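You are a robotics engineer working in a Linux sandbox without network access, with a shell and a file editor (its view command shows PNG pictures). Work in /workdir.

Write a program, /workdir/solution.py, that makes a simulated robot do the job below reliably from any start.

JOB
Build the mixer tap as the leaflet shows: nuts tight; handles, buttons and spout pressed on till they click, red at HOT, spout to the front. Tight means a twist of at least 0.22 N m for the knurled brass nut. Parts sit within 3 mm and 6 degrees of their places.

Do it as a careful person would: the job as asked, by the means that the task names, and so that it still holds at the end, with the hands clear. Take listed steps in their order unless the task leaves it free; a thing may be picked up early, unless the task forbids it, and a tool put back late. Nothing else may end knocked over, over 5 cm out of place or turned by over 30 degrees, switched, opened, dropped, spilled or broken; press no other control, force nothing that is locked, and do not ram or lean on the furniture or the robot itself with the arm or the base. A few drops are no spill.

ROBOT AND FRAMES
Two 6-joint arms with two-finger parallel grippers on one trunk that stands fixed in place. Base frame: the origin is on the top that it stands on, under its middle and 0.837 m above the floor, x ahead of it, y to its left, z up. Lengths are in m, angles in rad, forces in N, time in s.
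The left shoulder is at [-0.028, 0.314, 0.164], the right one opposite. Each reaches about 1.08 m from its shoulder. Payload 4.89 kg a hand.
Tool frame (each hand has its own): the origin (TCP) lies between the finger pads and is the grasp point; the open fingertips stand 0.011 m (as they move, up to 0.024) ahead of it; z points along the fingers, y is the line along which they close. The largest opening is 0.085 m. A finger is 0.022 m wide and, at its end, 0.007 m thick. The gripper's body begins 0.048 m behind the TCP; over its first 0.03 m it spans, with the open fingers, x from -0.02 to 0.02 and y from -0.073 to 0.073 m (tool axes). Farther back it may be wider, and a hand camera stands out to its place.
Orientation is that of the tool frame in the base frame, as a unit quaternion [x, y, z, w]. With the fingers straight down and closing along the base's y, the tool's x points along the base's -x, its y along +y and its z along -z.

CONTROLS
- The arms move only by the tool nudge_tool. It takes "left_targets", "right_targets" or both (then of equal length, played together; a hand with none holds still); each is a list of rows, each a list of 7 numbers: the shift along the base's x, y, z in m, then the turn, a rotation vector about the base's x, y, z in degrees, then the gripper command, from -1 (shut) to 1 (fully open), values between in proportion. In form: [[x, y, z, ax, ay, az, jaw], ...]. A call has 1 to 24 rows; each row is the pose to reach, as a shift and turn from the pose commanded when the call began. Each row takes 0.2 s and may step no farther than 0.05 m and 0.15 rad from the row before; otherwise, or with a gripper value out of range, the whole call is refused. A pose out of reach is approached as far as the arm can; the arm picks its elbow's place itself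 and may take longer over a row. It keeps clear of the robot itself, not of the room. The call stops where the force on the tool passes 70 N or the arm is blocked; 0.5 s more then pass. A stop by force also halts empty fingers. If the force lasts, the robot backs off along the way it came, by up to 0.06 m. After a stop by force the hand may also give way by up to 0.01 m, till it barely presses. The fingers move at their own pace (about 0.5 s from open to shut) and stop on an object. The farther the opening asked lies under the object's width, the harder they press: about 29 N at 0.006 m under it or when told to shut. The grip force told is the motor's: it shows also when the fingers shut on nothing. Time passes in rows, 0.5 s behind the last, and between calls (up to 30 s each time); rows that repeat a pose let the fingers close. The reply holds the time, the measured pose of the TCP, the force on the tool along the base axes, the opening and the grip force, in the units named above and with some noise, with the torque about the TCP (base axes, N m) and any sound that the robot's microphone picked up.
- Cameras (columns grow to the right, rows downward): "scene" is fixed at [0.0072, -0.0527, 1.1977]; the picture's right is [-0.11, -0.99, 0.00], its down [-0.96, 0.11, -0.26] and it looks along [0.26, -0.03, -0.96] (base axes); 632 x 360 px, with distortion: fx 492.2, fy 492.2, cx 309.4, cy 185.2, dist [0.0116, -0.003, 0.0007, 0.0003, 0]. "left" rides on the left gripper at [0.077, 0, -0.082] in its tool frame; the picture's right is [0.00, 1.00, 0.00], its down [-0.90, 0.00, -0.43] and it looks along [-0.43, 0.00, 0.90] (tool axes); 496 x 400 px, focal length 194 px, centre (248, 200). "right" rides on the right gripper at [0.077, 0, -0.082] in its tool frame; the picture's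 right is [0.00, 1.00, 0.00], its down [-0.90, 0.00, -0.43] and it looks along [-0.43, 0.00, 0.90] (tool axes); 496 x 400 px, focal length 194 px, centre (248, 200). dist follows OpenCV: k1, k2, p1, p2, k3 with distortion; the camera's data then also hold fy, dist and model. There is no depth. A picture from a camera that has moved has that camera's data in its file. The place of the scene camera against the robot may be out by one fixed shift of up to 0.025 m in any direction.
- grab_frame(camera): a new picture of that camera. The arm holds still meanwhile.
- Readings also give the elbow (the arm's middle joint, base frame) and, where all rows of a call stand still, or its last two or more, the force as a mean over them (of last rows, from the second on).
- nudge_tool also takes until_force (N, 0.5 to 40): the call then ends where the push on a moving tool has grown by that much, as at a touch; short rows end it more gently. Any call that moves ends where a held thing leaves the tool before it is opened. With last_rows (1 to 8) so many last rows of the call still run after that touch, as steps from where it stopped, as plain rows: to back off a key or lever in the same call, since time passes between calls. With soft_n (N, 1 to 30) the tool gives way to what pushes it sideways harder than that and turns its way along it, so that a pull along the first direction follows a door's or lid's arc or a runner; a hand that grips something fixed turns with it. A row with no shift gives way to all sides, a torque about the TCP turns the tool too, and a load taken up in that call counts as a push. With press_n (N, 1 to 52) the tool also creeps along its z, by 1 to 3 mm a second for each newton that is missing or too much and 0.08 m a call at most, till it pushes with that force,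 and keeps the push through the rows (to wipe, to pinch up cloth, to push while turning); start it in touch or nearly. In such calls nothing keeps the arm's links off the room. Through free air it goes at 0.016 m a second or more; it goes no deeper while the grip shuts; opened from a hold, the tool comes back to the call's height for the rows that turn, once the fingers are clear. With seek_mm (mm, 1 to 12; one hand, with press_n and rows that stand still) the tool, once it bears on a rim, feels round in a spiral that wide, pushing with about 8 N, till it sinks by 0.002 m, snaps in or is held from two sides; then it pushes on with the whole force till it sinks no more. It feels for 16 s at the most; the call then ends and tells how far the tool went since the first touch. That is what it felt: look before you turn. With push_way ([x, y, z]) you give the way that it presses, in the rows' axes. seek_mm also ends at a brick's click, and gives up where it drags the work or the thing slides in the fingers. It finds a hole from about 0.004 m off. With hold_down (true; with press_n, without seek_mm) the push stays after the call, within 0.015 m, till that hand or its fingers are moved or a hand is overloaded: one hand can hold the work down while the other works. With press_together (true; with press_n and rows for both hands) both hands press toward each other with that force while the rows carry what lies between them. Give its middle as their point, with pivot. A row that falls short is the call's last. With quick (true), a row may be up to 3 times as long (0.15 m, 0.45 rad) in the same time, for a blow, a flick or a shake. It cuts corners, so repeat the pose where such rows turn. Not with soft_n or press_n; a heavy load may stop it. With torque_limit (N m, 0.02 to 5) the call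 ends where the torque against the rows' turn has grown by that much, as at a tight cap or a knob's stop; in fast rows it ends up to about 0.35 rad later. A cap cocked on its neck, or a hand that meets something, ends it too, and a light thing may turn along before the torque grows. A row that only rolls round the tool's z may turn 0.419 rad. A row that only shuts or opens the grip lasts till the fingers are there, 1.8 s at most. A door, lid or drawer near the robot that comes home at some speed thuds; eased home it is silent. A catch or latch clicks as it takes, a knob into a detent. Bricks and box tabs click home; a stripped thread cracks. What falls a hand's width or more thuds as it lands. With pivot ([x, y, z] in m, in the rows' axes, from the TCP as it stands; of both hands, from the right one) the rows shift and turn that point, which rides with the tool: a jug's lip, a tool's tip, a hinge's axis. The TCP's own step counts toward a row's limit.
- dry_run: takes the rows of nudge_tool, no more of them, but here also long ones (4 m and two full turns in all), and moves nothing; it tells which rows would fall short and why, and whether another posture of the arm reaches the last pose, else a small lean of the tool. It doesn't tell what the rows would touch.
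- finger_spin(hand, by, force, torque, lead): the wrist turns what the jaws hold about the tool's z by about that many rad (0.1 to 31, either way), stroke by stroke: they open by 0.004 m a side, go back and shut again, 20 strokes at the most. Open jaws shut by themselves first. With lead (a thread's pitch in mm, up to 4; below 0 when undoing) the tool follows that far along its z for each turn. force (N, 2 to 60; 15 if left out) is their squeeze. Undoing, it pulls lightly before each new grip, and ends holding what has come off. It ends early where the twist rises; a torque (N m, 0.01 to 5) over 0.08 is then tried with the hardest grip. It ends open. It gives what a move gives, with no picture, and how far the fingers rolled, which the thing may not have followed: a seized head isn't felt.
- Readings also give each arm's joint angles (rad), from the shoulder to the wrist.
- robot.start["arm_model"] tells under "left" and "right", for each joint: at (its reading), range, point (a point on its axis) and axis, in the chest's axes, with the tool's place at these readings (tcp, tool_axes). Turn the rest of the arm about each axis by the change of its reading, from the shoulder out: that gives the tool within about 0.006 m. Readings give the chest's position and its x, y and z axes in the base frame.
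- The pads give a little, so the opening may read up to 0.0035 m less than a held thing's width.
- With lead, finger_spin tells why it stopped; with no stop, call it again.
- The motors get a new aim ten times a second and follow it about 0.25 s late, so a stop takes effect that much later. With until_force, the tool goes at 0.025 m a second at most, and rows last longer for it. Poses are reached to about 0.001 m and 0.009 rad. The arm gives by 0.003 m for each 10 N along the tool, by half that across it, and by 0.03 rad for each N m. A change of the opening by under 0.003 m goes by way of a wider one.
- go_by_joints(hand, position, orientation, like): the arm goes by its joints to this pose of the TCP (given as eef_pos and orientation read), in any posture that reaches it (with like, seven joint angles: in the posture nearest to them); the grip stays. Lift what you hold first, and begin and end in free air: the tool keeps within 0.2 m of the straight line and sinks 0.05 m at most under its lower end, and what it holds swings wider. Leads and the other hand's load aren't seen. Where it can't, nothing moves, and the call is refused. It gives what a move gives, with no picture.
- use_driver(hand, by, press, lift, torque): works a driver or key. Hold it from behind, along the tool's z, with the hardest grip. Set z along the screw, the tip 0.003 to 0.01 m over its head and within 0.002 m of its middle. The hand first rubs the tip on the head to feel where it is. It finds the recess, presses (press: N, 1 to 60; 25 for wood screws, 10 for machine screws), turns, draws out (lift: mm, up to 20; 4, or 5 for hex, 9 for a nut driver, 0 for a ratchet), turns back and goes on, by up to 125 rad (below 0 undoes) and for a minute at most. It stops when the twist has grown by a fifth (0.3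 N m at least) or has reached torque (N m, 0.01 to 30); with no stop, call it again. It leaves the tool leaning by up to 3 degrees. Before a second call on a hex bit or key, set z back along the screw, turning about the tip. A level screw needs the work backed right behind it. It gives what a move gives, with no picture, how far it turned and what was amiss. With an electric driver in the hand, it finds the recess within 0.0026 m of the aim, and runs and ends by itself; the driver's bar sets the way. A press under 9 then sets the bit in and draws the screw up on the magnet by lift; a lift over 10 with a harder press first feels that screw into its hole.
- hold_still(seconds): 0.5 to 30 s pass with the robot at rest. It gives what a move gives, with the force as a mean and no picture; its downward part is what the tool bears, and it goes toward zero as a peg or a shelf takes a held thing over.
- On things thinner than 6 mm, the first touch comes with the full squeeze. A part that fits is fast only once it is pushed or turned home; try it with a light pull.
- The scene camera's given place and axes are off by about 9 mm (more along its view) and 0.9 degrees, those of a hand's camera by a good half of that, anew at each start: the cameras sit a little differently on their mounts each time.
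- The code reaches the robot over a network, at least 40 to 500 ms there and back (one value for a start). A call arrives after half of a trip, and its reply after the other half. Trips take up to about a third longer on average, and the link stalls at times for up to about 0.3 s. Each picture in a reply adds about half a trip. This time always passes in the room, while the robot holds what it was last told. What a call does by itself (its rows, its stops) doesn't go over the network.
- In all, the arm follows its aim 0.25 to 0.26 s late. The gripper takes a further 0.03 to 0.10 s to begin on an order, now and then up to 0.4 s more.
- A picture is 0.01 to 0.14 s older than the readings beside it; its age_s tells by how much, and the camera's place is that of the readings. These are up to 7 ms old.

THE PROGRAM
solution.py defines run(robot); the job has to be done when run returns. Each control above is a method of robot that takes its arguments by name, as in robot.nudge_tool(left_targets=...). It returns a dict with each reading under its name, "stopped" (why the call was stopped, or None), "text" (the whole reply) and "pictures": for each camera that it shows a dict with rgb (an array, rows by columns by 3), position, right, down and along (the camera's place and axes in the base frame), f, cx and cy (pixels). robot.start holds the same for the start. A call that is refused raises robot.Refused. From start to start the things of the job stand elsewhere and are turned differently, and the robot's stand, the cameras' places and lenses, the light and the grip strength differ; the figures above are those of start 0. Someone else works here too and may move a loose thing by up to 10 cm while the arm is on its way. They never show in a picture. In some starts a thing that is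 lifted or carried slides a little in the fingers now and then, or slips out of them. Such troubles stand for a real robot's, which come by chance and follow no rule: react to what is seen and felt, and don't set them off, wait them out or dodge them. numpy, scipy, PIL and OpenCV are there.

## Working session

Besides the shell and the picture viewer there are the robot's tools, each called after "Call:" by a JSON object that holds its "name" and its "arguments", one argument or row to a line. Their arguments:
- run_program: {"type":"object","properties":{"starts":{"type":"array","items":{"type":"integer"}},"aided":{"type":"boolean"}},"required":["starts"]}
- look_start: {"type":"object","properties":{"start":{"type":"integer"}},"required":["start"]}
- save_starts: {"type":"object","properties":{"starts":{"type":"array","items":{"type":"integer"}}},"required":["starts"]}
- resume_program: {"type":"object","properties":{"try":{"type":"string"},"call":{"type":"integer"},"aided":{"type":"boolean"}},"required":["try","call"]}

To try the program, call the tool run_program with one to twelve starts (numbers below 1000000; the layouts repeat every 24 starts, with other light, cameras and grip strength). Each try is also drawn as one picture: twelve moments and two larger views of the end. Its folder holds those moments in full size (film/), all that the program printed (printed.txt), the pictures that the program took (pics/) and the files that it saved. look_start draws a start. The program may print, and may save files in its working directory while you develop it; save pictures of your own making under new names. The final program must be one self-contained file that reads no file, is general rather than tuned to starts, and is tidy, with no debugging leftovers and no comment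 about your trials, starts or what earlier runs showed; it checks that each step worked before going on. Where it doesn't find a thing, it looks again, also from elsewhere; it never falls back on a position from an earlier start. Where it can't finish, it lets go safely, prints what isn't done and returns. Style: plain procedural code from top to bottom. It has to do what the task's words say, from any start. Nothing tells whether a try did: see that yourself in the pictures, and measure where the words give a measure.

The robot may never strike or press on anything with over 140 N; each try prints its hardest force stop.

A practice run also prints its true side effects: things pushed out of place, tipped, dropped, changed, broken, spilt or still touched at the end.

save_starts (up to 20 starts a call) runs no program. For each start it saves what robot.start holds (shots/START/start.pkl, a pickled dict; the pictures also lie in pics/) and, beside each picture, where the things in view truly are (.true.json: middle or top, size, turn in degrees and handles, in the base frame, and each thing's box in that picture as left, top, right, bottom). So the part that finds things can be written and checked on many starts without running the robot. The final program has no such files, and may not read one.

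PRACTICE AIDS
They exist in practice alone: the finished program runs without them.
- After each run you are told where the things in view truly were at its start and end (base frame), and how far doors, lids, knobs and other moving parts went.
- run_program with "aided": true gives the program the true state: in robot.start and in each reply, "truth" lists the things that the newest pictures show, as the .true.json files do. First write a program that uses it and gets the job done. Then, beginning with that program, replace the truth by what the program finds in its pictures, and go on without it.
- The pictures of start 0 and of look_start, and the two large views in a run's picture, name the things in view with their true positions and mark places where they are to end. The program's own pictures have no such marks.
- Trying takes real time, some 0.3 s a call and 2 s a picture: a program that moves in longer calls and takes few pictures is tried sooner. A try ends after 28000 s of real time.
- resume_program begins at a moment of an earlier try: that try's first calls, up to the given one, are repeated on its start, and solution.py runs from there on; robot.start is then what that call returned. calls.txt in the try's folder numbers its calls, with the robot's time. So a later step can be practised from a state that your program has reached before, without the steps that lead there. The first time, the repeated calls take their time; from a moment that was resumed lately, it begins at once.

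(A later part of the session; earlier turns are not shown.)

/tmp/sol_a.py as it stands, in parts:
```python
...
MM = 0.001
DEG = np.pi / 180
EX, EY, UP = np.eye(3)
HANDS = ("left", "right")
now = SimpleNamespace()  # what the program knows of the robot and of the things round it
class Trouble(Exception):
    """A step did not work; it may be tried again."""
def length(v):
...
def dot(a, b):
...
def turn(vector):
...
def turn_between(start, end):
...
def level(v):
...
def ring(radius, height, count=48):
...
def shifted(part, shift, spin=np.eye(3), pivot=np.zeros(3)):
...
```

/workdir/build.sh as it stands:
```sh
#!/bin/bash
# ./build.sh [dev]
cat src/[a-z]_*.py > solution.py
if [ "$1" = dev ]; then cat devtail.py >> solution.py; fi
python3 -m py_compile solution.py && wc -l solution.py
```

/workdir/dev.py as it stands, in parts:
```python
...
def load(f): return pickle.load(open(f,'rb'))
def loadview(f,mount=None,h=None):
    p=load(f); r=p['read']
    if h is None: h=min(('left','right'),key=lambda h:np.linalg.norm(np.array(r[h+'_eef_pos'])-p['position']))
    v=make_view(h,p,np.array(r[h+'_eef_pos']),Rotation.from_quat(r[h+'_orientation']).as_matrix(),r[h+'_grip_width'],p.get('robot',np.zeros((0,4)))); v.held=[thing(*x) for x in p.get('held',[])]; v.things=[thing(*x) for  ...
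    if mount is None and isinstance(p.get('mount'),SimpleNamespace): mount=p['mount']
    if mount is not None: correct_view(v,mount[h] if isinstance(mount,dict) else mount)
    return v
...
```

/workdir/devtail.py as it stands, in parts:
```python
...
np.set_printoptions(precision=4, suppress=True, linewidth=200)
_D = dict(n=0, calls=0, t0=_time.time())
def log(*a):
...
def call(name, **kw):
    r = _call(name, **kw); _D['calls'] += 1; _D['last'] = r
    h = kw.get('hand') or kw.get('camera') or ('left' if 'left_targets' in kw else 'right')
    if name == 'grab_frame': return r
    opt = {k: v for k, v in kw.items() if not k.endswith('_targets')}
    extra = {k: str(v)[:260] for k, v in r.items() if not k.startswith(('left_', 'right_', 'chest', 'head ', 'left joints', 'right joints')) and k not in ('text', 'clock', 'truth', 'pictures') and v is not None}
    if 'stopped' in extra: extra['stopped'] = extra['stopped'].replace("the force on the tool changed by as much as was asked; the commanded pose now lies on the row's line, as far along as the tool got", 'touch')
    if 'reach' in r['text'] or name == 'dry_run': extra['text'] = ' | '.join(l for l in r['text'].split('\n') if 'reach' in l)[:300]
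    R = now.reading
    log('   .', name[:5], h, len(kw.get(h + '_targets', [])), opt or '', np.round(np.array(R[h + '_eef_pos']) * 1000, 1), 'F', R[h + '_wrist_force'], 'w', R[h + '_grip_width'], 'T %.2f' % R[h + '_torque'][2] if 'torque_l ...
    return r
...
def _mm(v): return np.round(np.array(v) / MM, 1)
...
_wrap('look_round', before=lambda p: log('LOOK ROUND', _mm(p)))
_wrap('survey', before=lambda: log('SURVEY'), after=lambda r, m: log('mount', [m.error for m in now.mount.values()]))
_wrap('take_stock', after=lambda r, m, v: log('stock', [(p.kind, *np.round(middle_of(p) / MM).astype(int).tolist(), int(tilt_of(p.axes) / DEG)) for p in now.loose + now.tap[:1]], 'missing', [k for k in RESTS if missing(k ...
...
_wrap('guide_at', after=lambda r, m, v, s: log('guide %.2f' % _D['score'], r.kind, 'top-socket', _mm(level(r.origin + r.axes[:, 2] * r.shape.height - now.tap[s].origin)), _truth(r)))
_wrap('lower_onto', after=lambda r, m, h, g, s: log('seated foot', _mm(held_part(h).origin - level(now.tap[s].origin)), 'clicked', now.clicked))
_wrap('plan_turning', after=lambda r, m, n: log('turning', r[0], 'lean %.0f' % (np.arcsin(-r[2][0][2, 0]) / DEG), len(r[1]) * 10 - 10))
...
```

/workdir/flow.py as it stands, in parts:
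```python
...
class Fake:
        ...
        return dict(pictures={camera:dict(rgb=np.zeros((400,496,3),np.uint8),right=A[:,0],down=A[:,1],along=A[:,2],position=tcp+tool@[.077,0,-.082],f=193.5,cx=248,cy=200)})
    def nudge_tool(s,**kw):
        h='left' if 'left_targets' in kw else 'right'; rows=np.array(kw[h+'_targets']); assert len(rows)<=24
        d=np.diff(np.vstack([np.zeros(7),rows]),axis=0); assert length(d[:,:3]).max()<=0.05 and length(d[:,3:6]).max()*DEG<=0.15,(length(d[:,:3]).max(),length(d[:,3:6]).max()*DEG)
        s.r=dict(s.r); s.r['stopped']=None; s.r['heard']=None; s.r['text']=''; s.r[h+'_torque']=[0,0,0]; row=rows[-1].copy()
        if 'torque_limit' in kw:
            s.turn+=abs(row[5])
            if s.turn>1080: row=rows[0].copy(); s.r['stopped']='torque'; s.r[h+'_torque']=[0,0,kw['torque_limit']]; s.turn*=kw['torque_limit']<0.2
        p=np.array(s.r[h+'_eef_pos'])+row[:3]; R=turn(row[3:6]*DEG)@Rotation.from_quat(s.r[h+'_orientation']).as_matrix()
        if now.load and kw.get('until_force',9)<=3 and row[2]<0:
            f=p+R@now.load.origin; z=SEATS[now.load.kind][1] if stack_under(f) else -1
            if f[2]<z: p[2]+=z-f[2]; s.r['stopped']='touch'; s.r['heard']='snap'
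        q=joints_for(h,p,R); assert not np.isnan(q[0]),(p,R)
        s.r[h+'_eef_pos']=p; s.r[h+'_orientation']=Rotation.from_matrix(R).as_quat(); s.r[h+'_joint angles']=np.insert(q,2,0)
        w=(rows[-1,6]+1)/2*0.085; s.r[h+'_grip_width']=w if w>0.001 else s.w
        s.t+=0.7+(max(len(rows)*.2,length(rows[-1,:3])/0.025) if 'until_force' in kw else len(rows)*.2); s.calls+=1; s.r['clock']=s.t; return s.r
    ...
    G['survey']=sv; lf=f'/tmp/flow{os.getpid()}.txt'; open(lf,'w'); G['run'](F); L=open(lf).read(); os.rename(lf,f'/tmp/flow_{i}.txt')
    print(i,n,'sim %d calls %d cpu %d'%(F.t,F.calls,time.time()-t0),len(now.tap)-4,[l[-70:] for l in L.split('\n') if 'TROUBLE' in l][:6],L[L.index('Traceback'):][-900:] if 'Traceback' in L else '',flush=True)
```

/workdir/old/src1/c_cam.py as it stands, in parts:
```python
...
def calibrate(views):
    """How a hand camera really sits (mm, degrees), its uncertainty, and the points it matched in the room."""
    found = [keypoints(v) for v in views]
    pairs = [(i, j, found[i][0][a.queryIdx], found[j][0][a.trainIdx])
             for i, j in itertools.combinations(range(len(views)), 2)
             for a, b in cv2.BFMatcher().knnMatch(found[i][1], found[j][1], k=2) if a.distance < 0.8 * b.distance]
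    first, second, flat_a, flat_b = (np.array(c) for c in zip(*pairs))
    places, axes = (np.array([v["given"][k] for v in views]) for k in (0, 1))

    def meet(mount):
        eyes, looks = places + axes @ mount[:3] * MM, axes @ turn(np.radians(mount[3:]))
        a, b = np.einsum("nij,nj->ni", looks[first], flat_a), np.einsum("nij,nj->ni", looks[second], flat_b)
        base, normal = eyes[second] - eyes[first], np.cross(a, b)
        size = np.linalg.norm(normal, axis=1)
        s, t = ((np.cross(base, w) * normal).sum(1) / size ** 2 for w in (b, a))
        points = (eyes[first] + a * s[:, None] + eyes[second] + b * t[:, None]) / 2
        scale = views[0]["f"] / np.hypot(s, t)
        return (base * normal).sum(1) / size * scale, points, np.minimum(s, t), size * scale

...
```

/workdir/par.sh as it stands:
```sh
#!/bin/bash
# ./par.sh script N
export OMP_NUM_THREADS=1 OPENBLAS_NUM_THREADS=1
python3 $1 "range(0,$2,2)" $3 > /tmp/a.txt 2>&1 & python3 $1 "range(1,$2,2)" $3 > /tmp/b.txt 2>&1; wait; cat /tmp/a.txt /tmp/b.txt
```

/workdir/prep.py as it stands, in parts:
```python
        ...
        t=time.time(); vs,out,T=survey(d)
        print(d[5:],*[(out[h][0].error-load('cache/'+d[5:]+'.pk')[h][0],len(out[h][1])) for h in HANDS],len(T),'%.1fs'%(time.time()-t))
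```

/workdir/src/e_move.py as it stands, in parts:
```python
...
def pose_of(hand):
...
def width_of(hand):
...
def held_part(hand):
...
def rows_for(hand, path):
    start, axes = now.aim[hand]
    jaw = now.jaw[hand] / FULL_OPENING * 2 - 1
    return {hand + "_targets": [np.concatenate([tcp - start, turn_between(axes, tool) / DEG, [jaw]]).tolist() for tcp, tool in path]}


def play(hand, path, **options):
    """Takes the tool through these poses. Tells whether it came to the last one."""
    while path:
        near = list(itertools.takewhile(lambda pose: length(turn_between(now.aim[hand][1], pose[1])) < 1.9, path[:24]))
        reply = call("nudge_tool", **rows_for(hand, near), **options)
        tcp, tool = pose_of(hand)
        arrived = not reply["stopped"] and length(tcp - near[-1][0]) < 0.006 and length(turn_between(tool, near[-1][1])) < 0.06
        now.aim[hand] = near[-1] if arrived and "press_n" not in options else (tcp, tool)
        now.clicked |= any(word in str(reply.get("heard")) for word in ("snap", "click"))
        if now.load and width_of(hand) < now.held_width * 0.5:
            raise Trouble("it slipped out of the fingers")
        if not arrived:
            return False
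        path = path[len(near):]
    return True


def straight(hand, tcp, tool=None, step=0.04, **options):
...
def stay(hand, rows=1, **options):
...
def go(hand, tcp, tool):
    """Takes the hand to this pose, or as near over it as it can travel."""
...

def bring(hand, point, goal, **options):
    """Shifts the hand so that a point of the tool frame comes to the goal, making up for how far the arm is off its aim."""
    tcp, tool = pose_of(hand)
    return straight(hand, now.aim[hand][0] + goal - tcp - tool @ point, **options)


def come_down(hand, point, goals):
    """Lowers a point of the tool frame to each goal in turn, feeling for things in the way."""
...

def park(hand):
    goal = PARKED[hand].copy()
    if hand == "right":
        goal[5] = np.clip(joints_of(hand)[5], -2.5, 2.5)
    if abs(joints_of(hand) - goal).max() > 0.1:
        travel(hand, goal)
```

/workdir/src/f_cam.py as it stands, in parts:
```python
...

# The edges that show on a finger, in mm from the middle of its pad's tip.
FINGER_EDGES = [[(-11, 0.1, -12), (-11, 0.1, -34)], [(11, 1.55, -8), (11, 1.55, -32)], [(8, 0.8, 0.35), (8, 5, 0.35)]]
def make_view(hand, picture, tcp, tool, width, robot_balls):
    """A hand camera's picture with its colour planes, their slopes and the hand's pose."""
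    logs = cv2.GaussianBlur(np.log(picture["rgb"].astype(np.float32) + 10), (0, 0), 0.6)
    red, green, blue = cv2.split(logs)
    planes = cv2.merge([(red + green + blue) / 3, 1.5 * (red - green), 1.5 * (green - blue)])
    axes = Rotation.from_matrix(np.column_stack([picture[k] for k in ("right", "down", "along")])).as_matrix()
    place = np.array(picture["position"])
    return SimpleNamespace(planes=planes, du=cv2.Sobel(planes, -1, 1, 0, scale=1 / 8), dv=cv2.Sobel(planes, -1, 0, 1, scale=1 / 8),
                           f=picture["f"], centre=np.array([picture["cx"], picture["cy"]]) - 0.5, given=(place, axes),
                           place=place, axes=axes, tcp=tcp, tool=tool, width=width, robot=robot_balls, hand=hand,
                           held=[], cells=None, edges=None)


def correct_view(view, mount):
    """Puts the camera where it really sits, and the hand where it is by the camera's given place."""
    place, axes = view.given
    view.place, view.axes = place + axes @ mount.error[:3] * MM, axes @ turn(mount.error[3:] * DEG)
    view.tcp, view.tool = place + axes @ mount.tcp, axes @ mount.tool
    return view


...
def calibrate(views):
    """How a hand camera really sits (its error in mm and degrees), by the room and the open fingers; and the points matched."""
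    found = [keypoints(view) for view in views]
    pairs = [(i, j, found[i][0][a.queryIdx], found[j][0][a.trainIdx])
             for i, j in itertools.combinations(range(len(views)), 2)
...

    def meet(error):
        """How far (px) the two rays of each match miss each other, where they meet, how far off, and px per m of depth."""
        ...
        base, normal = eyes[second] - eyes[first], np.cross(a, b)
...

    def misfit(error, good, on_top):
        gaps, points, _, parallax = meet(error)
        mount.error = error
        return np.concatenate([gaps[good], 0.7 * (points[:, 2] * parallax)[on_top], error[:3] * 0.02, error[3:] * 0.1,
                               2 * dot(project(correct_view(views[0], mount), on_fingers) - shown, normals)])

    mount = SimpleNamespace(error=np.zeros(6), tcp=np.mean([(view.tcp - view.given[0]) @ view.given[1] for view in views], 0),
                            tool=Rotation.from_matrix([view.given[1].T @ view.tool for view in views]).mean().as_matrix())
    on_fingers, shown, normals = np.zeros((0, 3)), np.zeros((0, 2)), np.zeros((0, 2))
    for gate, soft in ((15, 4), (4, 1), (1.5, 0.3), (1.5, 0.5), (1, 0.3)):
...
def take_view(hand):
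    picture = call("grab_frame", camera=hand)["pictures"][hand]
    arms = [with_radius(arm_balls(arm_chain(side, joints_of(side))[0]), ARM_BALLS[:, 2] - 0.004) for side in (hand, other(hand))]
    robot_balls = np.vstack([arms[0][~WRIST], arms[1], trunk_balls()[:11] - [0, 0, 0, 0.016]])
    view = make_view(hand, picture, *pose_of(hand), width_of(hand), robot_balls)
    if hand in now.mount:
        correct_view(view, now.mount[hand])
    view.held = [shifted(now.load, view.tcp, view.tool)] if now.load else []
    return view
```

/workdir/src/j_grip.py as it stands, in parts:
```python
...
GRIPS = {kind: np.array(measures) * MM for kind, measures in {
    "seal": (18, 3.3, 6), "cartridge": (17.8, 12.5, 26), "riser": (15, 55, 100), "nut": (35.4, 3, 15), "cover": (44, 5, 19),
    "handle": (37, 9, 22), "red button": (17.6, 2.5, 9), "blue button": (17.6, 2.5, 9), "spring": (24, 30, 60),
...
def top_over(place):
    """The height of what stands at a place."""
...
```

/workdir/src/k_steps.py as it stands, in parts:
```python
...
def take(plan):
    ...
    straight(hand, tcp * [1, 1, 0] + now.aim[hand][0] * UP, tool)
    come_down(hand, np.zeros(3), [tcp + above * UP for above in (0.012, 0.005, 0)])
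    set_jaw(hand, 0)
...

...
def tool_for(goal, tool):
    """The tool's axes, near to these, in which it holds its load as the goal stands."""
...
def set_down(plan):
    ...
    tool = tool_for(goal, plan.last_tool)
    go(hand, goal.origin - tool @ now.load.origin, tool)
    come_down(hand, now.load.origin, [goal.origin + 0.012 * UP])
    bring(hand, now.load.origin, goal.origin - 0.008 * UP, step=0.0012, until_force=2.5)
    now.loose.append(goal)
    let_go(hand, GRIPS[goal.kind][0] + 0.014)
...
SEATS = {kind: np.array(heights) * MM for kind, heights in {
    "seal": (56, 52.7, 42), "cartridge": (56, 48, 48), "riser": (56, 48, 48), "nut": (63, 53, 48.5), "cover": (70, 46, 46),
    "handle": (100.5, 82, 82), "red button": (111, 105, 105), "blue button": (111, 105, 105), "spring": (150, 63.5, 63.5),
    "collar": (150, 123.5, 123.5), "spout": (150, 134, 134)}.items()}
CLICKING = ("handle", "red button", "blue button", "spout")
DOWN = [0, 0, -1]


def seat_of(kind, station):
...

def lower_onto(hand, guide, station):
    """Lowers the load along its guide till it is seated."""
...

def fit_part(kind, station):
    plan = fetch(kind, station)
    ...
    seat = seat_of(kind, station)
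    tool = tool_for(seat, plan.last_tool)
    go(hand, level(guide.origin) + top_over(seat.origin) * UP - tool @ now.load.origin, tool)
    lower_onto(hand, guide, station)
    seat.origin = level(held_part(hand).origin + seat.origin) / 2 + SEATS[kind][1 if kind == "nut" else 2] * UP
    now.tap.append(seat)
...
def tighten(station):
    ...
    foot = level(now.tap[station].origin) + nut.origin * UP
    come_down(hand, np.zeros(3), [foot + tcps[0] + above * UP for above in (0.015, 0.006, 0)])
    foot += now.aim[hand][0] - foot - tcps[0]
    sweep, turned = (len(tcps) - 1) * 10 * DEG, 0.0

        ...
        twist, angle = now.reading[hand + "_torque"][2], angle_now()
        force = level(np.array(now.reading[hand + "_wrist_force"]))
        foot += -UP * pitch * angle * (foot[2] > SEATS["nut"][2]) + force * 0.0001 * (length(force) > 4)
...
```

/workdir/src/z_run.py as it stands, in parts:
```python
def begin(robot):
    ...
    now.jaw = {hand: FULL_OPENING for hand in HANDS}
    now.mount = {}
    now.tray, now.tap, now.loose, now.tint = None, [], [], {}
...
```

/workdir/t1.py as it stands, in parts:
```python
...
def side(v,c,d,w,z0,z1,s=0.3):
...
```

```bash
cd /workdir
python3 - <<'EOF'
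def sub(f,a,b,n=1):
    s=open(f).read(); assert s.count(a)>=1,(f,a); open(f,'w').write(s.replace(a,b) if n==0 else s.replace(a,b,n))
f='src/f_cam.py'
sub(f,'''# The edges that show on a finger''','''CAMERA_PLACE, CAMERA_AXES = np.array([0.077, 0, -0.082]), turn(EY * -25.5 * DEG) @ turn(UP * np.pi / 2)
# The edges that show on a finger''')
sub(f,'''    axes = Rotation.from_matrix(np.column_stack([picture[k] for k in ("right", "down", "along")])).as_matrix()
    place = np.array(picture["position"])
''','''    place, axes = tcp + tool @ CAMERA_PLACE, tool @ CAMERA_AXES
''')
sub(f,'''    """Puts the camera where it really sits, and the hand where it is by the camera's given place."""
    place, axes = view.given
    view.place, view.axes = place + axes @ mount.error[:3] * MM, axes @ turn(mount.error[3:] * DEG)
    view.tcp, view.tool = place + axes @ mount.tcp, axes @ mount.tool
''','''    place, axes = view.given
    view.place, view.axes = place + axes @ mount[:3] * MM, axes @ turn(mount[3:] * DEG)
''')
s=open(f).read()
s=s.replace('''        mount.error = error
''','').replace('''    mount = SimpleNamespace(error=np.zeros(6), tcp=np.mean([(view.tcp - view.given[0]) @ view.given[1] for view in views], 0),
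                            tool=Rotation.from_matrix([view.given[1].T @ view.tool for view in views]).mean().as_matrix())
    on_fingers, shown, normals = np''','''    mount, on_fingers, shown, normals = np.zeros(6), np''').replace('mount.error','mount').replace('def meet(error)','def meet(mount)').replace('def misfit(error,','def misfit(mount,').replace('meet(error)','meet(mount)').replace('error[','mount[').replace('(its error in mm and degrees)','(mm, degrees)')
s=s.replace('''    picture = call("grab_frame"''','''    call("hold_still", seconds=0.5)
    picture = call("grab_frame"''').replace('''    view = make_view(hand, picture, *pose_of(hand), width_of(hand), robot_balls)
    if hand in now.mount:
        correct_view(view, now.mount[hand])
    view.held = [shifted(now.load, view.tcp, view.tool)] if now.load else []
''','''    view = correct_view(make_view(hand, picture, *pose_of(hand), width_of(hand), robot_balls), now.mount[hand])
    view.held = [held_part(hand)] if now.load else []
''')
open(f,'w').write(s)
sub('src/z_run.py','now.mount = {}','now.mount = {hand: np.zeros(6) for hand in HANDS}')
sub('devtail.py',"[m.error for m in now.mount.values()]","now.mount")
sub('devtail.py',"if name == 'grab_frame': return r","if name == 'grab_frame' or kw.get('seconds') == 0.5: return r")
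sub('dev.py',"    if mount is None and isinstance(p.get('mount'),SimpleNamespace): mount=p['mount']\n","""    if int(f.split('runs/')[1][:3])<32: v.given=(np.array(p['position']),Rotation.from_matrix(np.column_stack([p[k] for k in ('right','down','along')])).as_matrix()); v.place,v.axes=v.given
    if mount is None: mount=p.get('mount')
""")
sub('dev.py',"correct_view(v,mount[h] if isinstance(mount,dict) else mount)","correct_view(v,np.array(mount[h] if isinstance(mount,dict) else mount))")
sub('prep.py',"c2_","c3_"); sub('prep.py',"out[h][0].error-load('cache/'+d[5:]+'.pk')[h][0]","out[h][0]")
sub('flow.py',"    def nudge_tool(s,**kw):","    def hold_still(s,seconds): s.t+=seconds; s.calls+=1; return s.r\n    def nudge_tool(s,**kw):")

f='src/e_move.py'
sub(f,'''def play(hand, path, **options):
    """Takes the tool through these poses. Tells whether it came to the last one."""
''','''def force_on(hand):
    return np.array(now.reading[hand + "_wrist_force"])


def toward(start, end, share):
    return start[0] + (end[0] - start[0]) * share, turn(turn_between(start[1], end[1]) * share) @ start[1]


def aim_after(hand, path, arrived, options):
    """The pose that the robot now aims at. It isn't told, so in free air the reckoning is drawn toward the readings."""
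    if arrived and "press_n" not in options:
        return toward(path[-1], pose_of(hand), 0.35 * (length(force_on(hand)) < 2.5 and "torque_limit" not in options))
    if "until_force" in options:
        way = path[-1][0] - now.aim[hand][0]
        return toward(now.aim[hand], path[-1], dot(pose_of(hand)[0] - now.aim[hand][0], way) / (dot(way, way) + 1e-12))
    return pose_of(hand)


def play(hand, path, **options):
    """Takes the tool through these poses. Tells whether it came to the last one."""
''')
sub(f,'''now.aim[hand] = near[-1] if arrived and "press_n" not in options else (tcp, tool)''','''now.aim[hand] = aim_after(hand, near, arrived, options)''')
sub(f,'''    start, axes = now.aim[hand]
    twist = np.zeros(3) if tool is None else turn_between(axes, tool)
    count = max(1, int(np.ceil(max(length(tcp - start) / step, length(twist) / 0.12))))
    return play(hand, [(start + (tcp - start) * k / count, turn(twist * k / count) @ axes) for k in range(1, count + 1)], **options)
''','''    start = now.aim[hand]
    end = tcp, start[1] if tool is None else tool
    count = max(1, int(np.ceil(max(length(tcp - start[0]) / step, length(turn_between(start[1], end[1])) / 0.12))))
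    return play(hand, [toward(start, end, k / count) for k in range(1, count + 1)], **options)
''')
s=open(f).read(); a=s.index('def bring('); b=s.index('def park(')
s=s[:a]+'''def come_down(hand, tcp, tool):
    """Lowers the hand to this pose, feeling for things in the way."""
    for above in (0.012, 0.005, 0):
        if not straight(hand, tcp + above * UP, tool, step=0.004, until_force=5):
            raise Trouble("something is in the way of the hand")


'''+s[b:]
open(f,'w').write(s)

sub('src/j_grip.py','"seal": (18, 3.3, 6)','"seal": (18, 1.7, 4.5)')
f='src/k_steps.py'
sub(f,'come_down(hand, np.zeros(3), [tcp + above * UP for above in (0.012, 0.005, 0)])','come_down(hand, tcp, tool)')
sub(f,'''    go(hand, goal.origin - tool @ now.load.origin, tool)
    come_down(hand, now.load.origin, [goal.origin + 0.012 * UP])
    bring(hand, now.load.origin, goal.origin - 0.008 * UP, step=0.0012, until_force=2.5)
''','''    tcp = goal.origin - tool @ now.load.origin
    go(hand, tcp, tool)
    come_down(hand, tcp + 0.008 * UP, tool)
    straight(hand, tcp - 0.008 * UP, step=0.0012, until_force=2.5)
''')
sub(f,'"seal": (56, 52.7, 42)','"seal": (56, 54.3, 42)')
s=open(f).read(); a=s.index('def lower_onto('); b=s.index('def fit_part(')
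s=s[:a]+'''def lower_onto(hand, tool, guide, station):
    """Lowers the load along its guide till it is seated. Where it bears on a rim, it is lifted and tried a little to the side."""
    kind, socket = now.load.kind, level(now.tap[station].origin)
    close, seated, _ = SEATS[kind]

    def tcp_at(height):
        along = guide.origin + guide.axes[:, 2] * (height - guide.origin[2])
        return ((along + socket + height * UP) / 2 if kind == "nut" and height < 0.075 else along) - tool @ now.load.origin

    go(hand, tcp_at(top_over(socket)), tool)
    come_down(hand, tcp_at(top_over(socket) + 0.003), tool)
    lowest, centre, aside, asides = 1.0, np.zeros(3), np.zeros(3), iter(ASIDES)
    while aside is not None:
        straight(hand, tcp_at(seated - 0.003) + centre + aside, tool, step=0.0012, until_force=3.5)
        for force in (12, 20) * (kind in CLICKING and held_part(hand).origin[2] < close - 0.003):
            if not now.clicked:
                stay(hand, 6, press_n=force, push_way=DOWN)
        height = held_part(hand).origin[2]
        if height < min(seated + 0.002, close - 0.0009) or now.clicked:
            return
        if height < lowest - 0.002:
            lowest, centre, asides = height, centre + aside, iter(ASIDES)
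        aside = next(asides, None)
        straight(hand, now.aim[hand][0] + 0.0035 * UP)
        if aside is not None:
            straight(hand, tcp_at(height + 0.003) + centre + aside, tool)
    raise Trouble(f"the {kind} does not go down to its seat")


'''+s[b:]
s=s.replace('''    tool = tool_for(seat, plan.last_tool)
    go(hand, level(guide.origin) + top_over(seat.origin) * UP - tool @ now.load.origin, tool)
    lower_onto(hand, guide, station)
''','''    lower_onto(hand, tool_for(seat, plan.last_tool), guide, station)
''').replace('DOWN = [0, 0, -1]\n','DOWN = [0, 0, -1]\nASIDES = np.vstack([np.zeros(3), ring(0.0011, 0, 7)[np.arange(7) * 3 % 7], ring(0.0023, 0, 11)[np.arange(11) * 4 % 11]])\n')
s=s.replace('''    come_down(hand, np.zeros(3), [foot + tcps[0] + above * UP for above in (0.015, 0.006, 0)])
    foot += now.aim[hand][0] - foot - tcps[0]
''','''    come_down(hand, foot + tcps[0], tools[0])
''').replace('level(np.array(now.reading[hand + "_wrist_force"]))','level(force_on(hand))')
open(f,'w').write(s)
sub('devtail.py',"lambda r, m, h, g, s: log('seated foot'","lambda r, m, h, t, g, s: log('seated foot'")
sub('devtail.py',"R[h + '_grip_width'], ","R[h + '_grip_width'], ('foot %s' % _mm(held_part(h).origin - min((level(p.origin) for p in now.tap[1:4]), key=lambda o: length(o - held_part(h).origin))) if now.load and 'until_force' in kw else ''), ")
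sub('devtail.py',"if 'stopped' in extra: extra['stopped'] =","extra = {k: v for k, v in extra.items() if not k.startswith('stopped in')}\n    if 'stopped' in extra: extra['stopped'] =")
EOF
grep -n 'bring' src/*.py; python3 -c "
from dev import *
print(CAMERA_AXES.T)"; ./build.sh dev; ./par.sh flow.py 6
```

```text
[[ 0.    1.    0.  ]
 [-0.9   0.   -0.43]
 [-0.43  0.    0.9 ]]
1604 solution.py
CRASH
0 0 sim 87 calls 51 cpu 3 0 [] ^^^^^^^^^^^^^^^^^^
  File "solution.py", line 1521, in persist
    return step(*arguments)
  File "solution.py", line 1581, in g
    r = f(*a, **k)
  File "solution.py", line 1441, in fit_part
    guide = sight_station(hand, plan.last_tool, kind, station)
  File "solution.py", line 1403, in sight_station
    if refit_tap([view]):
       ~~~~~~~~~^^^^^^^^
  File "solution.py", line 1582, in g
    if after: after(r, m, *a, **k)
              ~~~~~^^^^^^^^^^^^^^^
  File "solution.py", line 1596, in <lambda>
    _wrap('refit_tap', before=lambda v: now.tap[0], after=lambda r, m, v: log('refit_tap %.2f' % _D['score'], _mm(now.tap[0].origin - m.origin), '%.2f' % (turn_between(m.axes, now.tap[0].axes)[2] / DEG), [_truth(p) for p in now.tap[-1:] if p.kind != 'socket']))
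                                                                                                 ~~^^^^^^^^^
KeyError: 'score'


CRASH
2 1 sim 88 calls 51 cpu 4 0 [] ^^^^^^^^^^^^^^^^^^
  File "solution.py", line 1521, in persist
    return step(*arguments)
  File "solution.py", line 1581, in g
    r = f(*a, **k)
  File "solution.py", line 1441, in fit_part
    guide = sight_station(hand, plan.last_tool, kind, station)
  File "solution.py", line 1403, in sight_station
    if refit_tap([view]):
       ~~~~~~~~~^^^^^^^^
  File "solution.py", line 1582, in g
    if after: after(r, m, *a, **k)
              ~~~~~^^^^^^^^^^^^^^^
  File "solution.py", line 1596, in <lambda>
    _wrap('refit_tap', before=lambda v: now.tap[0], after=lambda r, m, v: log('refit_tap %.2f' % _D['score'], _mm(now.tap[0].origin - m.origin), '%.2f' % (turn_between(m.axes, now.tap[0].axes)[2] / DEG), [_truth(p) for p in now.tap[-1:] if p.kind != 'socket']))
                                                                                                 ~~^^^^^^^^^
KeyError: 'score'


CRASH
4 5 sim 86 calls 50 cpu 3 0 [] ^^^^^^^^^^^^^^^^^^
  File "solution.py", line 1521, in persist
    return step(*arguments)
  File "solution.py", line 1581, in g
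    r = f(*a, **k)
  File "solution.py", line 1441, in fit_part
    guide = sight_station(hand, plan.last_tool, kind, station)
  File "solution.py", line 1403, in sight_station
    if refit_tap([view]):
       ~~~~~~~~~^^^^^^^^
  File "solution.py", line 1582, in g
    if after: after(r, m, *a, **k)
              ~~~~~^^^^^^^^^^^^^^^
  File "solution.py", line 1596, in <lambda>
    _wrap('refit_tap', before=lambda v: now.tap[0], after=lambda r, m, v: log('refit_tap %.2f' % _D['score'], _mm(now.tap[0].origin - m.origin), '%.2f' % (turn_between(m.axes, now.tap[0].axes)[2] / DEG), [_truth(p) for p in now.tap[-1:] if p.kind != 'socket']))
                                                                                                 ~~^^^^^^^^^
KeyError: 'score'


CRASH
1 7 sim 89 calls 51 cpu 3 0 [] ^^^^^^^^^^^^^^^^^^
  File "solution.py", line 1521, in persist
    return step(*arguments)
  File "solution.py", line 1581, in g
    r = f(*a, **k)
  File "solution.py", line 1441, in fit_part
    guide = sight_station(hand, plan.last_tool, kind, station)
  File "solution.py", line 1403, in sight_station
    if refit_tap([view]):
       ~~~~~~~~~^^^^^^^^
  File "solution.py", line 1582, in g
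    if after: after(r, m, *a, **k)
              ~~~~~^^^^^^^^^^^^^^^
  File "solution.py", line 1596, in <lambda>
    _wrap('refit_tap', before=lambda v: now.tap[0], after=lambda r, m, v: log('refit_tap %.2f' % _D['score'], _mm(now.tap[0].origin - m.origin), '%.2f' % (turn_between(m.axes, now.tap[0].axes)[2] / DEG), [_truth(p) for p in now.tap[-1:] if p.kind != 'socket']))
                                                                                                 ~~^^^^^^^^^
KeyError: 'score'


CRASH
3 2 sim 86 calls 50 cpu 4 0 [] ^^^^^^^^^^^^^^^^^^
  File "solution.py", line 1521, in persist
    return step(*arguments)
  File "solution.py", line 1581, in g
    r = f(*a, **k)
  File "solution.py", line 1441, in fit_part
    guide = sight_station(hand, plan.last_tool, kind, station)
  File "solution.py", line 1403, in sight_station
    if refit_tap([view]):
       ~~~~~~~~~^^^^^^^^
  File "solution.py", line 1582, in g
    if after: after(r, m, *a, **k)
              ~~~~~^^^^^^^^^^^^^^^
  File "solution.py", line 1596, in <lambda>
    _wrap('refit_tap', before=lambda v: now.tap[0], after=lambda r, m, v: log('refit_tap %.2f' % _D['score'], _mm(now.tap[0].origin - m.origin), '%.2f' % (turn_between(m.axes, now.tap[0].axes)[2] / DEG), [_truth(p) for p in now.tap[-1:] if p.kind != 'socket']))
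                                                                                                 ~~^^^^^^^^^
KeyError: 'score'


CRASH
5 6 sim 88 calls 51 cpu 3 0 [] ^^^^^^^^^^^^^^^^^^
  File "solution.py", line 1521, in persist
    return step(*arguments)
  File "solution.py", line 1581, in g
    r = f(*a, **k)
  File "solution.py", line 1441, in fit_part
    guide = sight_station(hand, plan.last_tool, kind, station)
  File "solution.py", line 1403, in sight_station
    if refit_tap([view]):
       ~~~~~~~~~^^^^^^^^
  File "solution.py", line 1582, in g
    if after: after(r, m, *a, **k)
              ~~~~~^^^^^^^^^^^^^^^
  File "solution.py", line 1596, in <lambda>
    _wrap('refit_tap', before=lambda v: now.tap[0], after=lambda r, m, v: log('refit_tap %.2f' % _D['score'], _mm(now.tap[0].origin - m.origin), '%.2f' % (turn_between(m.axes, now.tap[0].axes)[2] / DEG), [_truth(p) for p in now.tap[-1:] if p.kind != 'socket']))
                                                                                                 ~~^^^^^^^^^
KeyError: 'score'
```

```bash
cd /workdir && sed -i 's/^_D = dict(n=0, /_D = dict(n=0, score=0, /' devtail.py && sed -i "s/\[-900:\] if 'Traceback' in L else ''/[-(500 if i<2 else 100):] if 'Traceback' in L else ''/" flow.py && ./build.sh dev; ./par.sh flow.py 6
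```

```text
1604 solution.py
CRASH
0 0 sim 847 calls 481 cpu 29 11 [] rt
    lower_onto(hand, tool_for(seat, plan.last_tool), guide, station)
    ~~~~~~~~~~^^^^^^^^^^^^^^^^^^^^^^^^^^^^^^^^^^^^^^^^^^^^^^^^^^^^^^
  File "solution.py", line 1581, in g
    r = f(*a, **k)
  File "solution.py", line 1423, in lower_onto
    for force in (12, 20) * (kind in CLICKING and held_part(hand).origin[2] < close - 0.003):
                 ~~~~~~~~~^~~~~~~~~~~~~~~~~~~~~~~~~~~~~~~~~~~~~~~~~~~~~~~~~~~~~~~~~~~~~~~~~~
TypeError: can't multiply sequence by non-int of type 'numpy.bool'


CRASH
2 1 sim 831 calls 482 cpu 43 11 [] ~~~~~~~~~~~~~~~~~~~~~~~~~~~~~~~
TypeError: can't multiply sequence by non-int of type 'numpy.bool'


CRASH
4 5 sim 932 calls 536 cpu 47 11 [] ~~~~~~~~~~~~~~~~~~~~~~~~~~~~~~~
TypeError: can't multiply sequence by non-int of type 'numpy.bool'


CRASH
1 7 sim 832 calls 481 cpu 29 11 [] rt
    lower_onto(hand, tool_for(seat, plan.last_tool), guide, station)
    ~~~~~~~~~~^^^^^^^^^^^^^^^^^^^^^^^^^^^^^^^^^^^^^^^^^^^^^^^^^^^^^^
  File "solution.py", line 1581, in g
    r = f(*a, **k)
  File "solution.py", line 1423, in lower_onto
    for force in (12, 20) * (kind in CLICKING and held_part(hand).origin[2] < close - 0.003):
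                 ~~~~~~~~~^~~~~~~~~~~~~~~~~~~~~~~~~~~~~~~~~~~~~~~~~~~~~~~~~~~~~~~~~~~~~~~~~~
TypeError: can't multiply sequence by non-int of type 'numpy.bool'


CRASH
3 2 sim 833 calls 480 cpu 43 11 [] ~~~~~~~~~~~~~~~~~~~~~~~~~~~~~~~
TypeError: can't multiply sequence by non-int of type 'numpy.bool'


CRASH
5 6 sim 894 calls 509 cpu 35 11 [] ~~~~~~~~~~~~~~~~~~~~~~~~~~~~~~~
TypeError: can't multiply sequence by non-int of type 'numpy.bool'
```

```bash
cd /workdir && python3 - <<'EOF'
s=open('src/k_steps.py').read()
s=s.replace('''        for force in (12, 20) * (kind in CLICKING and held_part(hand).origin[2] < close - 0.003):
            if not now.clicked:
''','''        for force in (12, 20):
            if kind in CLICKING and held_part(hand).origin[2] < close - 0.003 and not now.clicked:
''')
open('src/k_steps.py','w').write(s)
EOF
cat > sub.py <<'EOF'
def sub(f,a,b,n=1):
    s=open(f).read(); assert s.count(a)>=1,(f,a); open(f,'w').write(s.replace(a,b) if n==0 else s.replace(a,b,n))
def cut(f,a,b,new):
    s=open(f).read(); i=s.index(a); j=s.index(b,i+1) if b else len(s); open(f,'w').write(s[:i]+new+s[j:])
EOF
./build.sh dev; ./par.sh flow.py 4
```

```text
1604 solution.py
0 0 sim 1094 calls 621 cpu 47 18 [] 
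2 1 sim 1139 calls 649 cpu 65 18 [] 
1 7 sim 1072 calls 618 cpu 52 18 [] 
3 2 sim 1070 calls 617 cpu 67 18 [] 
```

Call:
{"name": "run_program", "arguments": {
  "starts": [0,2,3,4],
  "aided": true
}}

```text
start 0: the program ran to its end; ended at 231 s after 156 calls; force stops 0; side effects: mixer seal1 is still touched; picture: runs/032_start0/film.png
truly, at the start (base frame, m): mixer body middle [0.263, -0.043, 0.028], turned 22.0 degrees; orange seal middle [0.247, -0.285, 0.022], turned -90.0 degrees; orange seal middle [0.247, -0.345, 0.022], turned -90.0 degrees; orange seal middle [0.247, -0.405, 0.022], turned -90.0 degrees; valve cartridge middle [0.498, -0.222, 0.026], turned -35.0 degrees; bell cover middle [0.216, -0.222, 0.017], turned 90.0 degrees; valve cartridge middle [0.497, -0.554, 0.026], turned -127.0 degrees; bell cover middle [0.474, -0.154, 0.017], turned 55.0 degrees; riser pipe middle [0.442, -0.38, 0.061], turned -90.0 degrees; coil spring middle [0.512, -0.439, 0.03], turned -122.0 degrees; black collar middle [0.188, -0.553, 0.005], turned 112.0 degrees; knurled brass nut middle [0.437, -0.073, 0.007], turned 94.0 degrees; knurled brass nut middle [0.295, -0.439, 0.017], turned 117.0 degrees; knurled brass nut middle [0.189, -0.38, 0.007], turned -123.0 degrees; cross handle middle [0.377, -0.441, 0.025], turned -90.0 degrees; cross handle middle [0.371, -0.535, 0.025], turned -73.0 degrees
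truly, at the end (base frame, m): mixer body middle [0.263, -0.043, 0.028], turned 22.0 degrees; orange seal middle [0.193, -0.071, 0.045], turned -92.0 degrees; orange seal middle [0.261, -0.043, 0.089], turned -76.0 degrees; orange seal middle [0.247, -0.405, 0.022], turned -90.0 degrees; valve cartridge middle [0.498, -0.222, 0.026], turned -35.0 degrees; bell cover middle [0.216, -0.222, 0.017], turned 90.0 degrees; valve cartridge middle [0.497, -0.554, 0.026], turned -127.0 degrees; bell cover middle [0.474, -0.154, 0.017], turned 55.0 degrees; riser pipe middle [0.442, -0.38, 0.061], turned -90.0 degrees; coil spring middle [0.512, -0.439, 0.03], turned -122.0 degrees; black collar middle [0.188, -0.553, 0.005], turned 112.0 degrees; knurled brass nut middle [0.437, -0.073, 0.007], turned 94.0 degrees; knurled brass nut middle [0.295, -0.439, 0.017], turned 117.0 degrees; knurled brass nut middle [0.189, -0.38, 0.007], turned -123.0 degrees; cross handle middle [0.377, -0.441, 0.025], turned -90.0 degrees; red button middle [0.247, -0.465, 0.024], turned -90.0 degrees
Not done: seal 2 stuck with a load

start 2: the program ran to its end; ended at 473 s after 293 calls; force stops 0; side effects: mixer riser is still touched; picture: runs/032_start2/film.png
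truly, at the start (base frame, m): mixer body middle [0.421, -0.139, 0.028], turned 76.0 degrees; orange seal middle [0.232, -0.343, 0.022], turned -87.0 degrees; orange seal middle [0.235, -0.403, 0.022], turned -87.0 degrees; orange seal middle [0.238, -0.463, 0.022], turned -87.0 degrees; valve cartridge middle [0.215, -0.261, 0.026], turned -130.0 degrees; bell cover middle [0.299, -0.342, 0.027], turned -16.0 degrees; valve cartridge middle [0.514, -0.586, 0.026], turned -26.0 degrees; bell cover middle [0.366, -0.415, 0.027], turned -87.0 degrees; riser pipe middle [0.432, -0.427, 0.061], turned -87.0 degrees; coil spring middle [0.282, -0.573, 0.04], turned 15.0 degrees; black collar middle [0.513, -0.339, 0.005], turned 45.0 degrees; knurled brass nut middle [0.505, -0.394, 0.007], turned -96.0 degrees; knurled brass nut middle [0.205, -0.636, 0.007], turned -154.0 degrees; knurled brass nut middle [0.304, -0.463, 0.017], turned -87.0 degrees; cross handle middle [0.37, -0.491, 0.025], turned -87.0 degrees; red button middle [0.242, -0.522, 0.024], turned -87.0 degrees
truly, at the end (base frame, m): mixer body middle [0.421, -0.139, 0.028], turned 76.0 degrees; orange seal middle [0.422, -0.138, 0.045], turned -69.0 degrees; orange seal middle [0.44, -0.065, 0.045], turned -60.0 degrees; valve cartridge middle [0.403, -0.212, 0.074], turned -115.0 degrees; bell cover middle [0.299, -0.342, 0.027], turned -16.0 degrees; valve cartridge middle [0.44, -0.064, 0.074], turned 34.0 degrees; bell cover middle [0.366, -0.415, 0.027], turned -87.0 degrees; riser pipe middle [0.419, -0.141, 0.135], turned -41.0 degrees; coil spring middle [0.282, -0.573, 0.04], turned 15.0 degrees; black collar middle [0.513, -0.339, 0.005], turned 45.0 degrees; knurled brass nut middle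 [0.505, -0.394, 0.007], turned -96.0 degrees; knurled brass nut middle [0.205, -0.636, 0.007], turned -154.0 degrees; knurled brass nut middle [0.304, -0.463, 0.017], turned -87.0 degrees; cross handle middle [0.37, -0.491, 0.025], turned -87.0 degrees; red button middle [0.242, -0.522, 0.024], turned -87.0 degrees; cross handle middle [0.375, -0.57, 0.025], turned -87.0 degrees
truly, parts that move: tap nozzle turns from 0 (shut) to 28 (open) degrees: -0 at the start, -0 to -0 on the way, -0 at the end
Not done: riser 2 stuck with a load

start 3: the program ran to its end; ended at 340 s after 241 calls; force stops 0; side effects: mixer valve0 is still touched; picture: runs/032_start3/film.png
truly, at the start (base frame, m): mixer body middle [0.344, -0.124, 0.028], turned 93.0 degrees; orange seal middle [0.248, -0.335, 0.022], turned -90.0 degrees; orange seal middle [0.248, -0.395, 0.022], turned -90.0 degrees; orange seal middle [0.248, -0.455, 0.022], turned -90.0 degrees; valve cartridge middle [0.502, -0.279, 0.026], turned 123.0 degrees; valve cartridge middle [0.514, -0.519, 0.026], turned -118.0 degrees; bell cover middle [0.459, -0.199, 0.017], turned -105.0 degrees; riser pipe middle [0.443, -0.43, 0.061], turned -90.0 degrees; coil spring middle [0.495, -0.461, 0.03], turned -178.0 degrees; black collar middle [0.38, -0.383, 0.015], turned 108.0 degrees; knurled brass nut middle [0.405, -0.3, 0.016], turned 158.0 degrees; knurled brass nut middle [0.29, -0.626, 0.007], turned 141.0 degrees; knurled brass nut middle [0.503, -0.383, 0.007], turned -17.0 degrees; cross handle middle [0.378, -0.491, 0.025], turned -90.0 degrees; red button middle [0.248, -0.515, 0.024], turned -90.0 degrees; cross handle middle [0.378, -0.57, 0.025], turned -90.0 degrees
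truly, at the end (base frame, m): mixer body middle [0.344, -0.124, 0.028], turned 93.0 degrees; orange seal middle [0.348, -0.199, 0.045], turned -78.0 degrees; orange seal middle [0.344, -0.124, 0.045], turned -78.0 degrees; valve cartridge middle [0.346, -0.203, 0.107], turned 124.0 degrees; bell cover middle [0.202, -0.247, 0.017], turned 163.0 degrees; valve cartridge middle [0.514, -0.519, 0.026], turned -118.0 degrees; bell cover middle [0.459, -0.199, 0.017], turned -105.0 degrees; riser pipe middle [0.443, -0.43, 0.061], turned -90.0 degrees; coil spring middle [0.495, -0.461, 0.03], turned -178.0 degrees; black collar middle [0.38, -0.383, 0.015], turned 109.0 degrees; knurled brass nut middle [0.405, -0.3, 0.016], turned 158.0 degrees; knurled brass nut middle [0.29, -0.626, 0.007], turned 141.0 degrees; knurled brass nut middle [0.503, -0.383, 0.007], turned -17.0 degrees; cross handle middle [0.378, -0.491, 0.025], turned -90.0 degrees; red button middle [0.248, -0.515, 0.024], turned -90.0 degrees; cross handle middle [0.378, -0.57, 0.025], turned -90.0 degrees
Not done: cartridge 1 stuck with a load

start 4: the program ran to its end; ended at 253 s after 178 calls; force stops 0; side effects: mixer seal2 is still touched; picture: runs/032_start4/film.png
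truly, at the start (base frame, m): mixer body middle [0.322, -0.103, 0.028], turned -94.0 degrees; orange seal middle [0.197, -0.285, 0.022], turned -90.0 degrees; orange seal middle [0.197, -0.345, 0.022], turned -90.0 degrees; valve cartridge middle [0.343, -0.343, 0.036], turned 101.0 degrees; bell cover middle [0.162, -0.132, 0.017], turned 42.0 degrees; valve cartridge middle [0.476, -0.521, 0.026], turned -138.0 degrees; bell cover middle [0.429, -0.121, 0.017], turned -86.0 degrees; riser pipe middle [0.392, -0.38, 0.061], turned -90.0 degrees; coil spring middle [0.168, -0.582, 0.03], turned 147.0 degrees; black collar middle [0.288, -0.586, 0.005], turned -102.0 degrees; knurled brass nut middle [0.427, -0.23, 0.007], turned -90.0 degrees; knurled brass nut middle [0.452, -0.302, 0.007], turned 0.0 degrees; knurled brass nut middle [0.478, -0.417, 0.007], turned 179.0 degrees; cross handle middle [0.327, -0.441, 0.025], turned -90.0 degrees; red button middle [0.197, -0.465, 0.024], turned -90.0 degrees; cross handle middle [0.327, -0.52, 0.025], turned -90.0 degrees
truly, at the end (base frame, m): mixer body middle [0.322, -0.103, 0.028], turned -94.0 degrees; orange seal middle [0.315, -0.178, 0.086], turned -74.0 degrees; valve cartridge middle [0.343, -0.343, 0.036], turned 101.0 degrees; bell cover middle [0.162, -0.132, 0.017], turned 42.0 degrees; valve cartridge middle [0.476, -0.521, 0.026], turned -138.0 degrees; bell cover middle [0.429, -0.121, 0.017], turned -86.0 degrees; riser pipe middle [0.392, -0.38, 0.061], turned -90.0 degrees; coil spring middle [0.168, -0.582, 0.03], turned 147.0 degrees; black collar middle [0.288, -0.586, 0.005], turned -102.0 degrees; knurled brass nut middle [0.427, -0.23, 0.007], turned -90.0 degrees; knurled brass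 nut middle [0.452, -0.302, 0.007], turned 0.0 degrees; knurled brass nut middle [0.478, -0.417, 0.007], turned 179.0 degrees; cross handle middle [0.327, -0.441, 0.025], turned -90.0 degrees; red button middle [0.197, -0.465, 0.024], turned -90.0 degrees; cross handle middle [0.327, -0.52, 0.025], turned -90.0 degrees; blue button middle [0.197, -0.525, 0.024], turned -90.0 degrees
truly, parts that move: tap nozzle turns from 0 (shut) to 28 (open) degrees: -0 at the start, -0 to -0 on the way, -0 at the end
Not done: seal 3 stuck with a load
```

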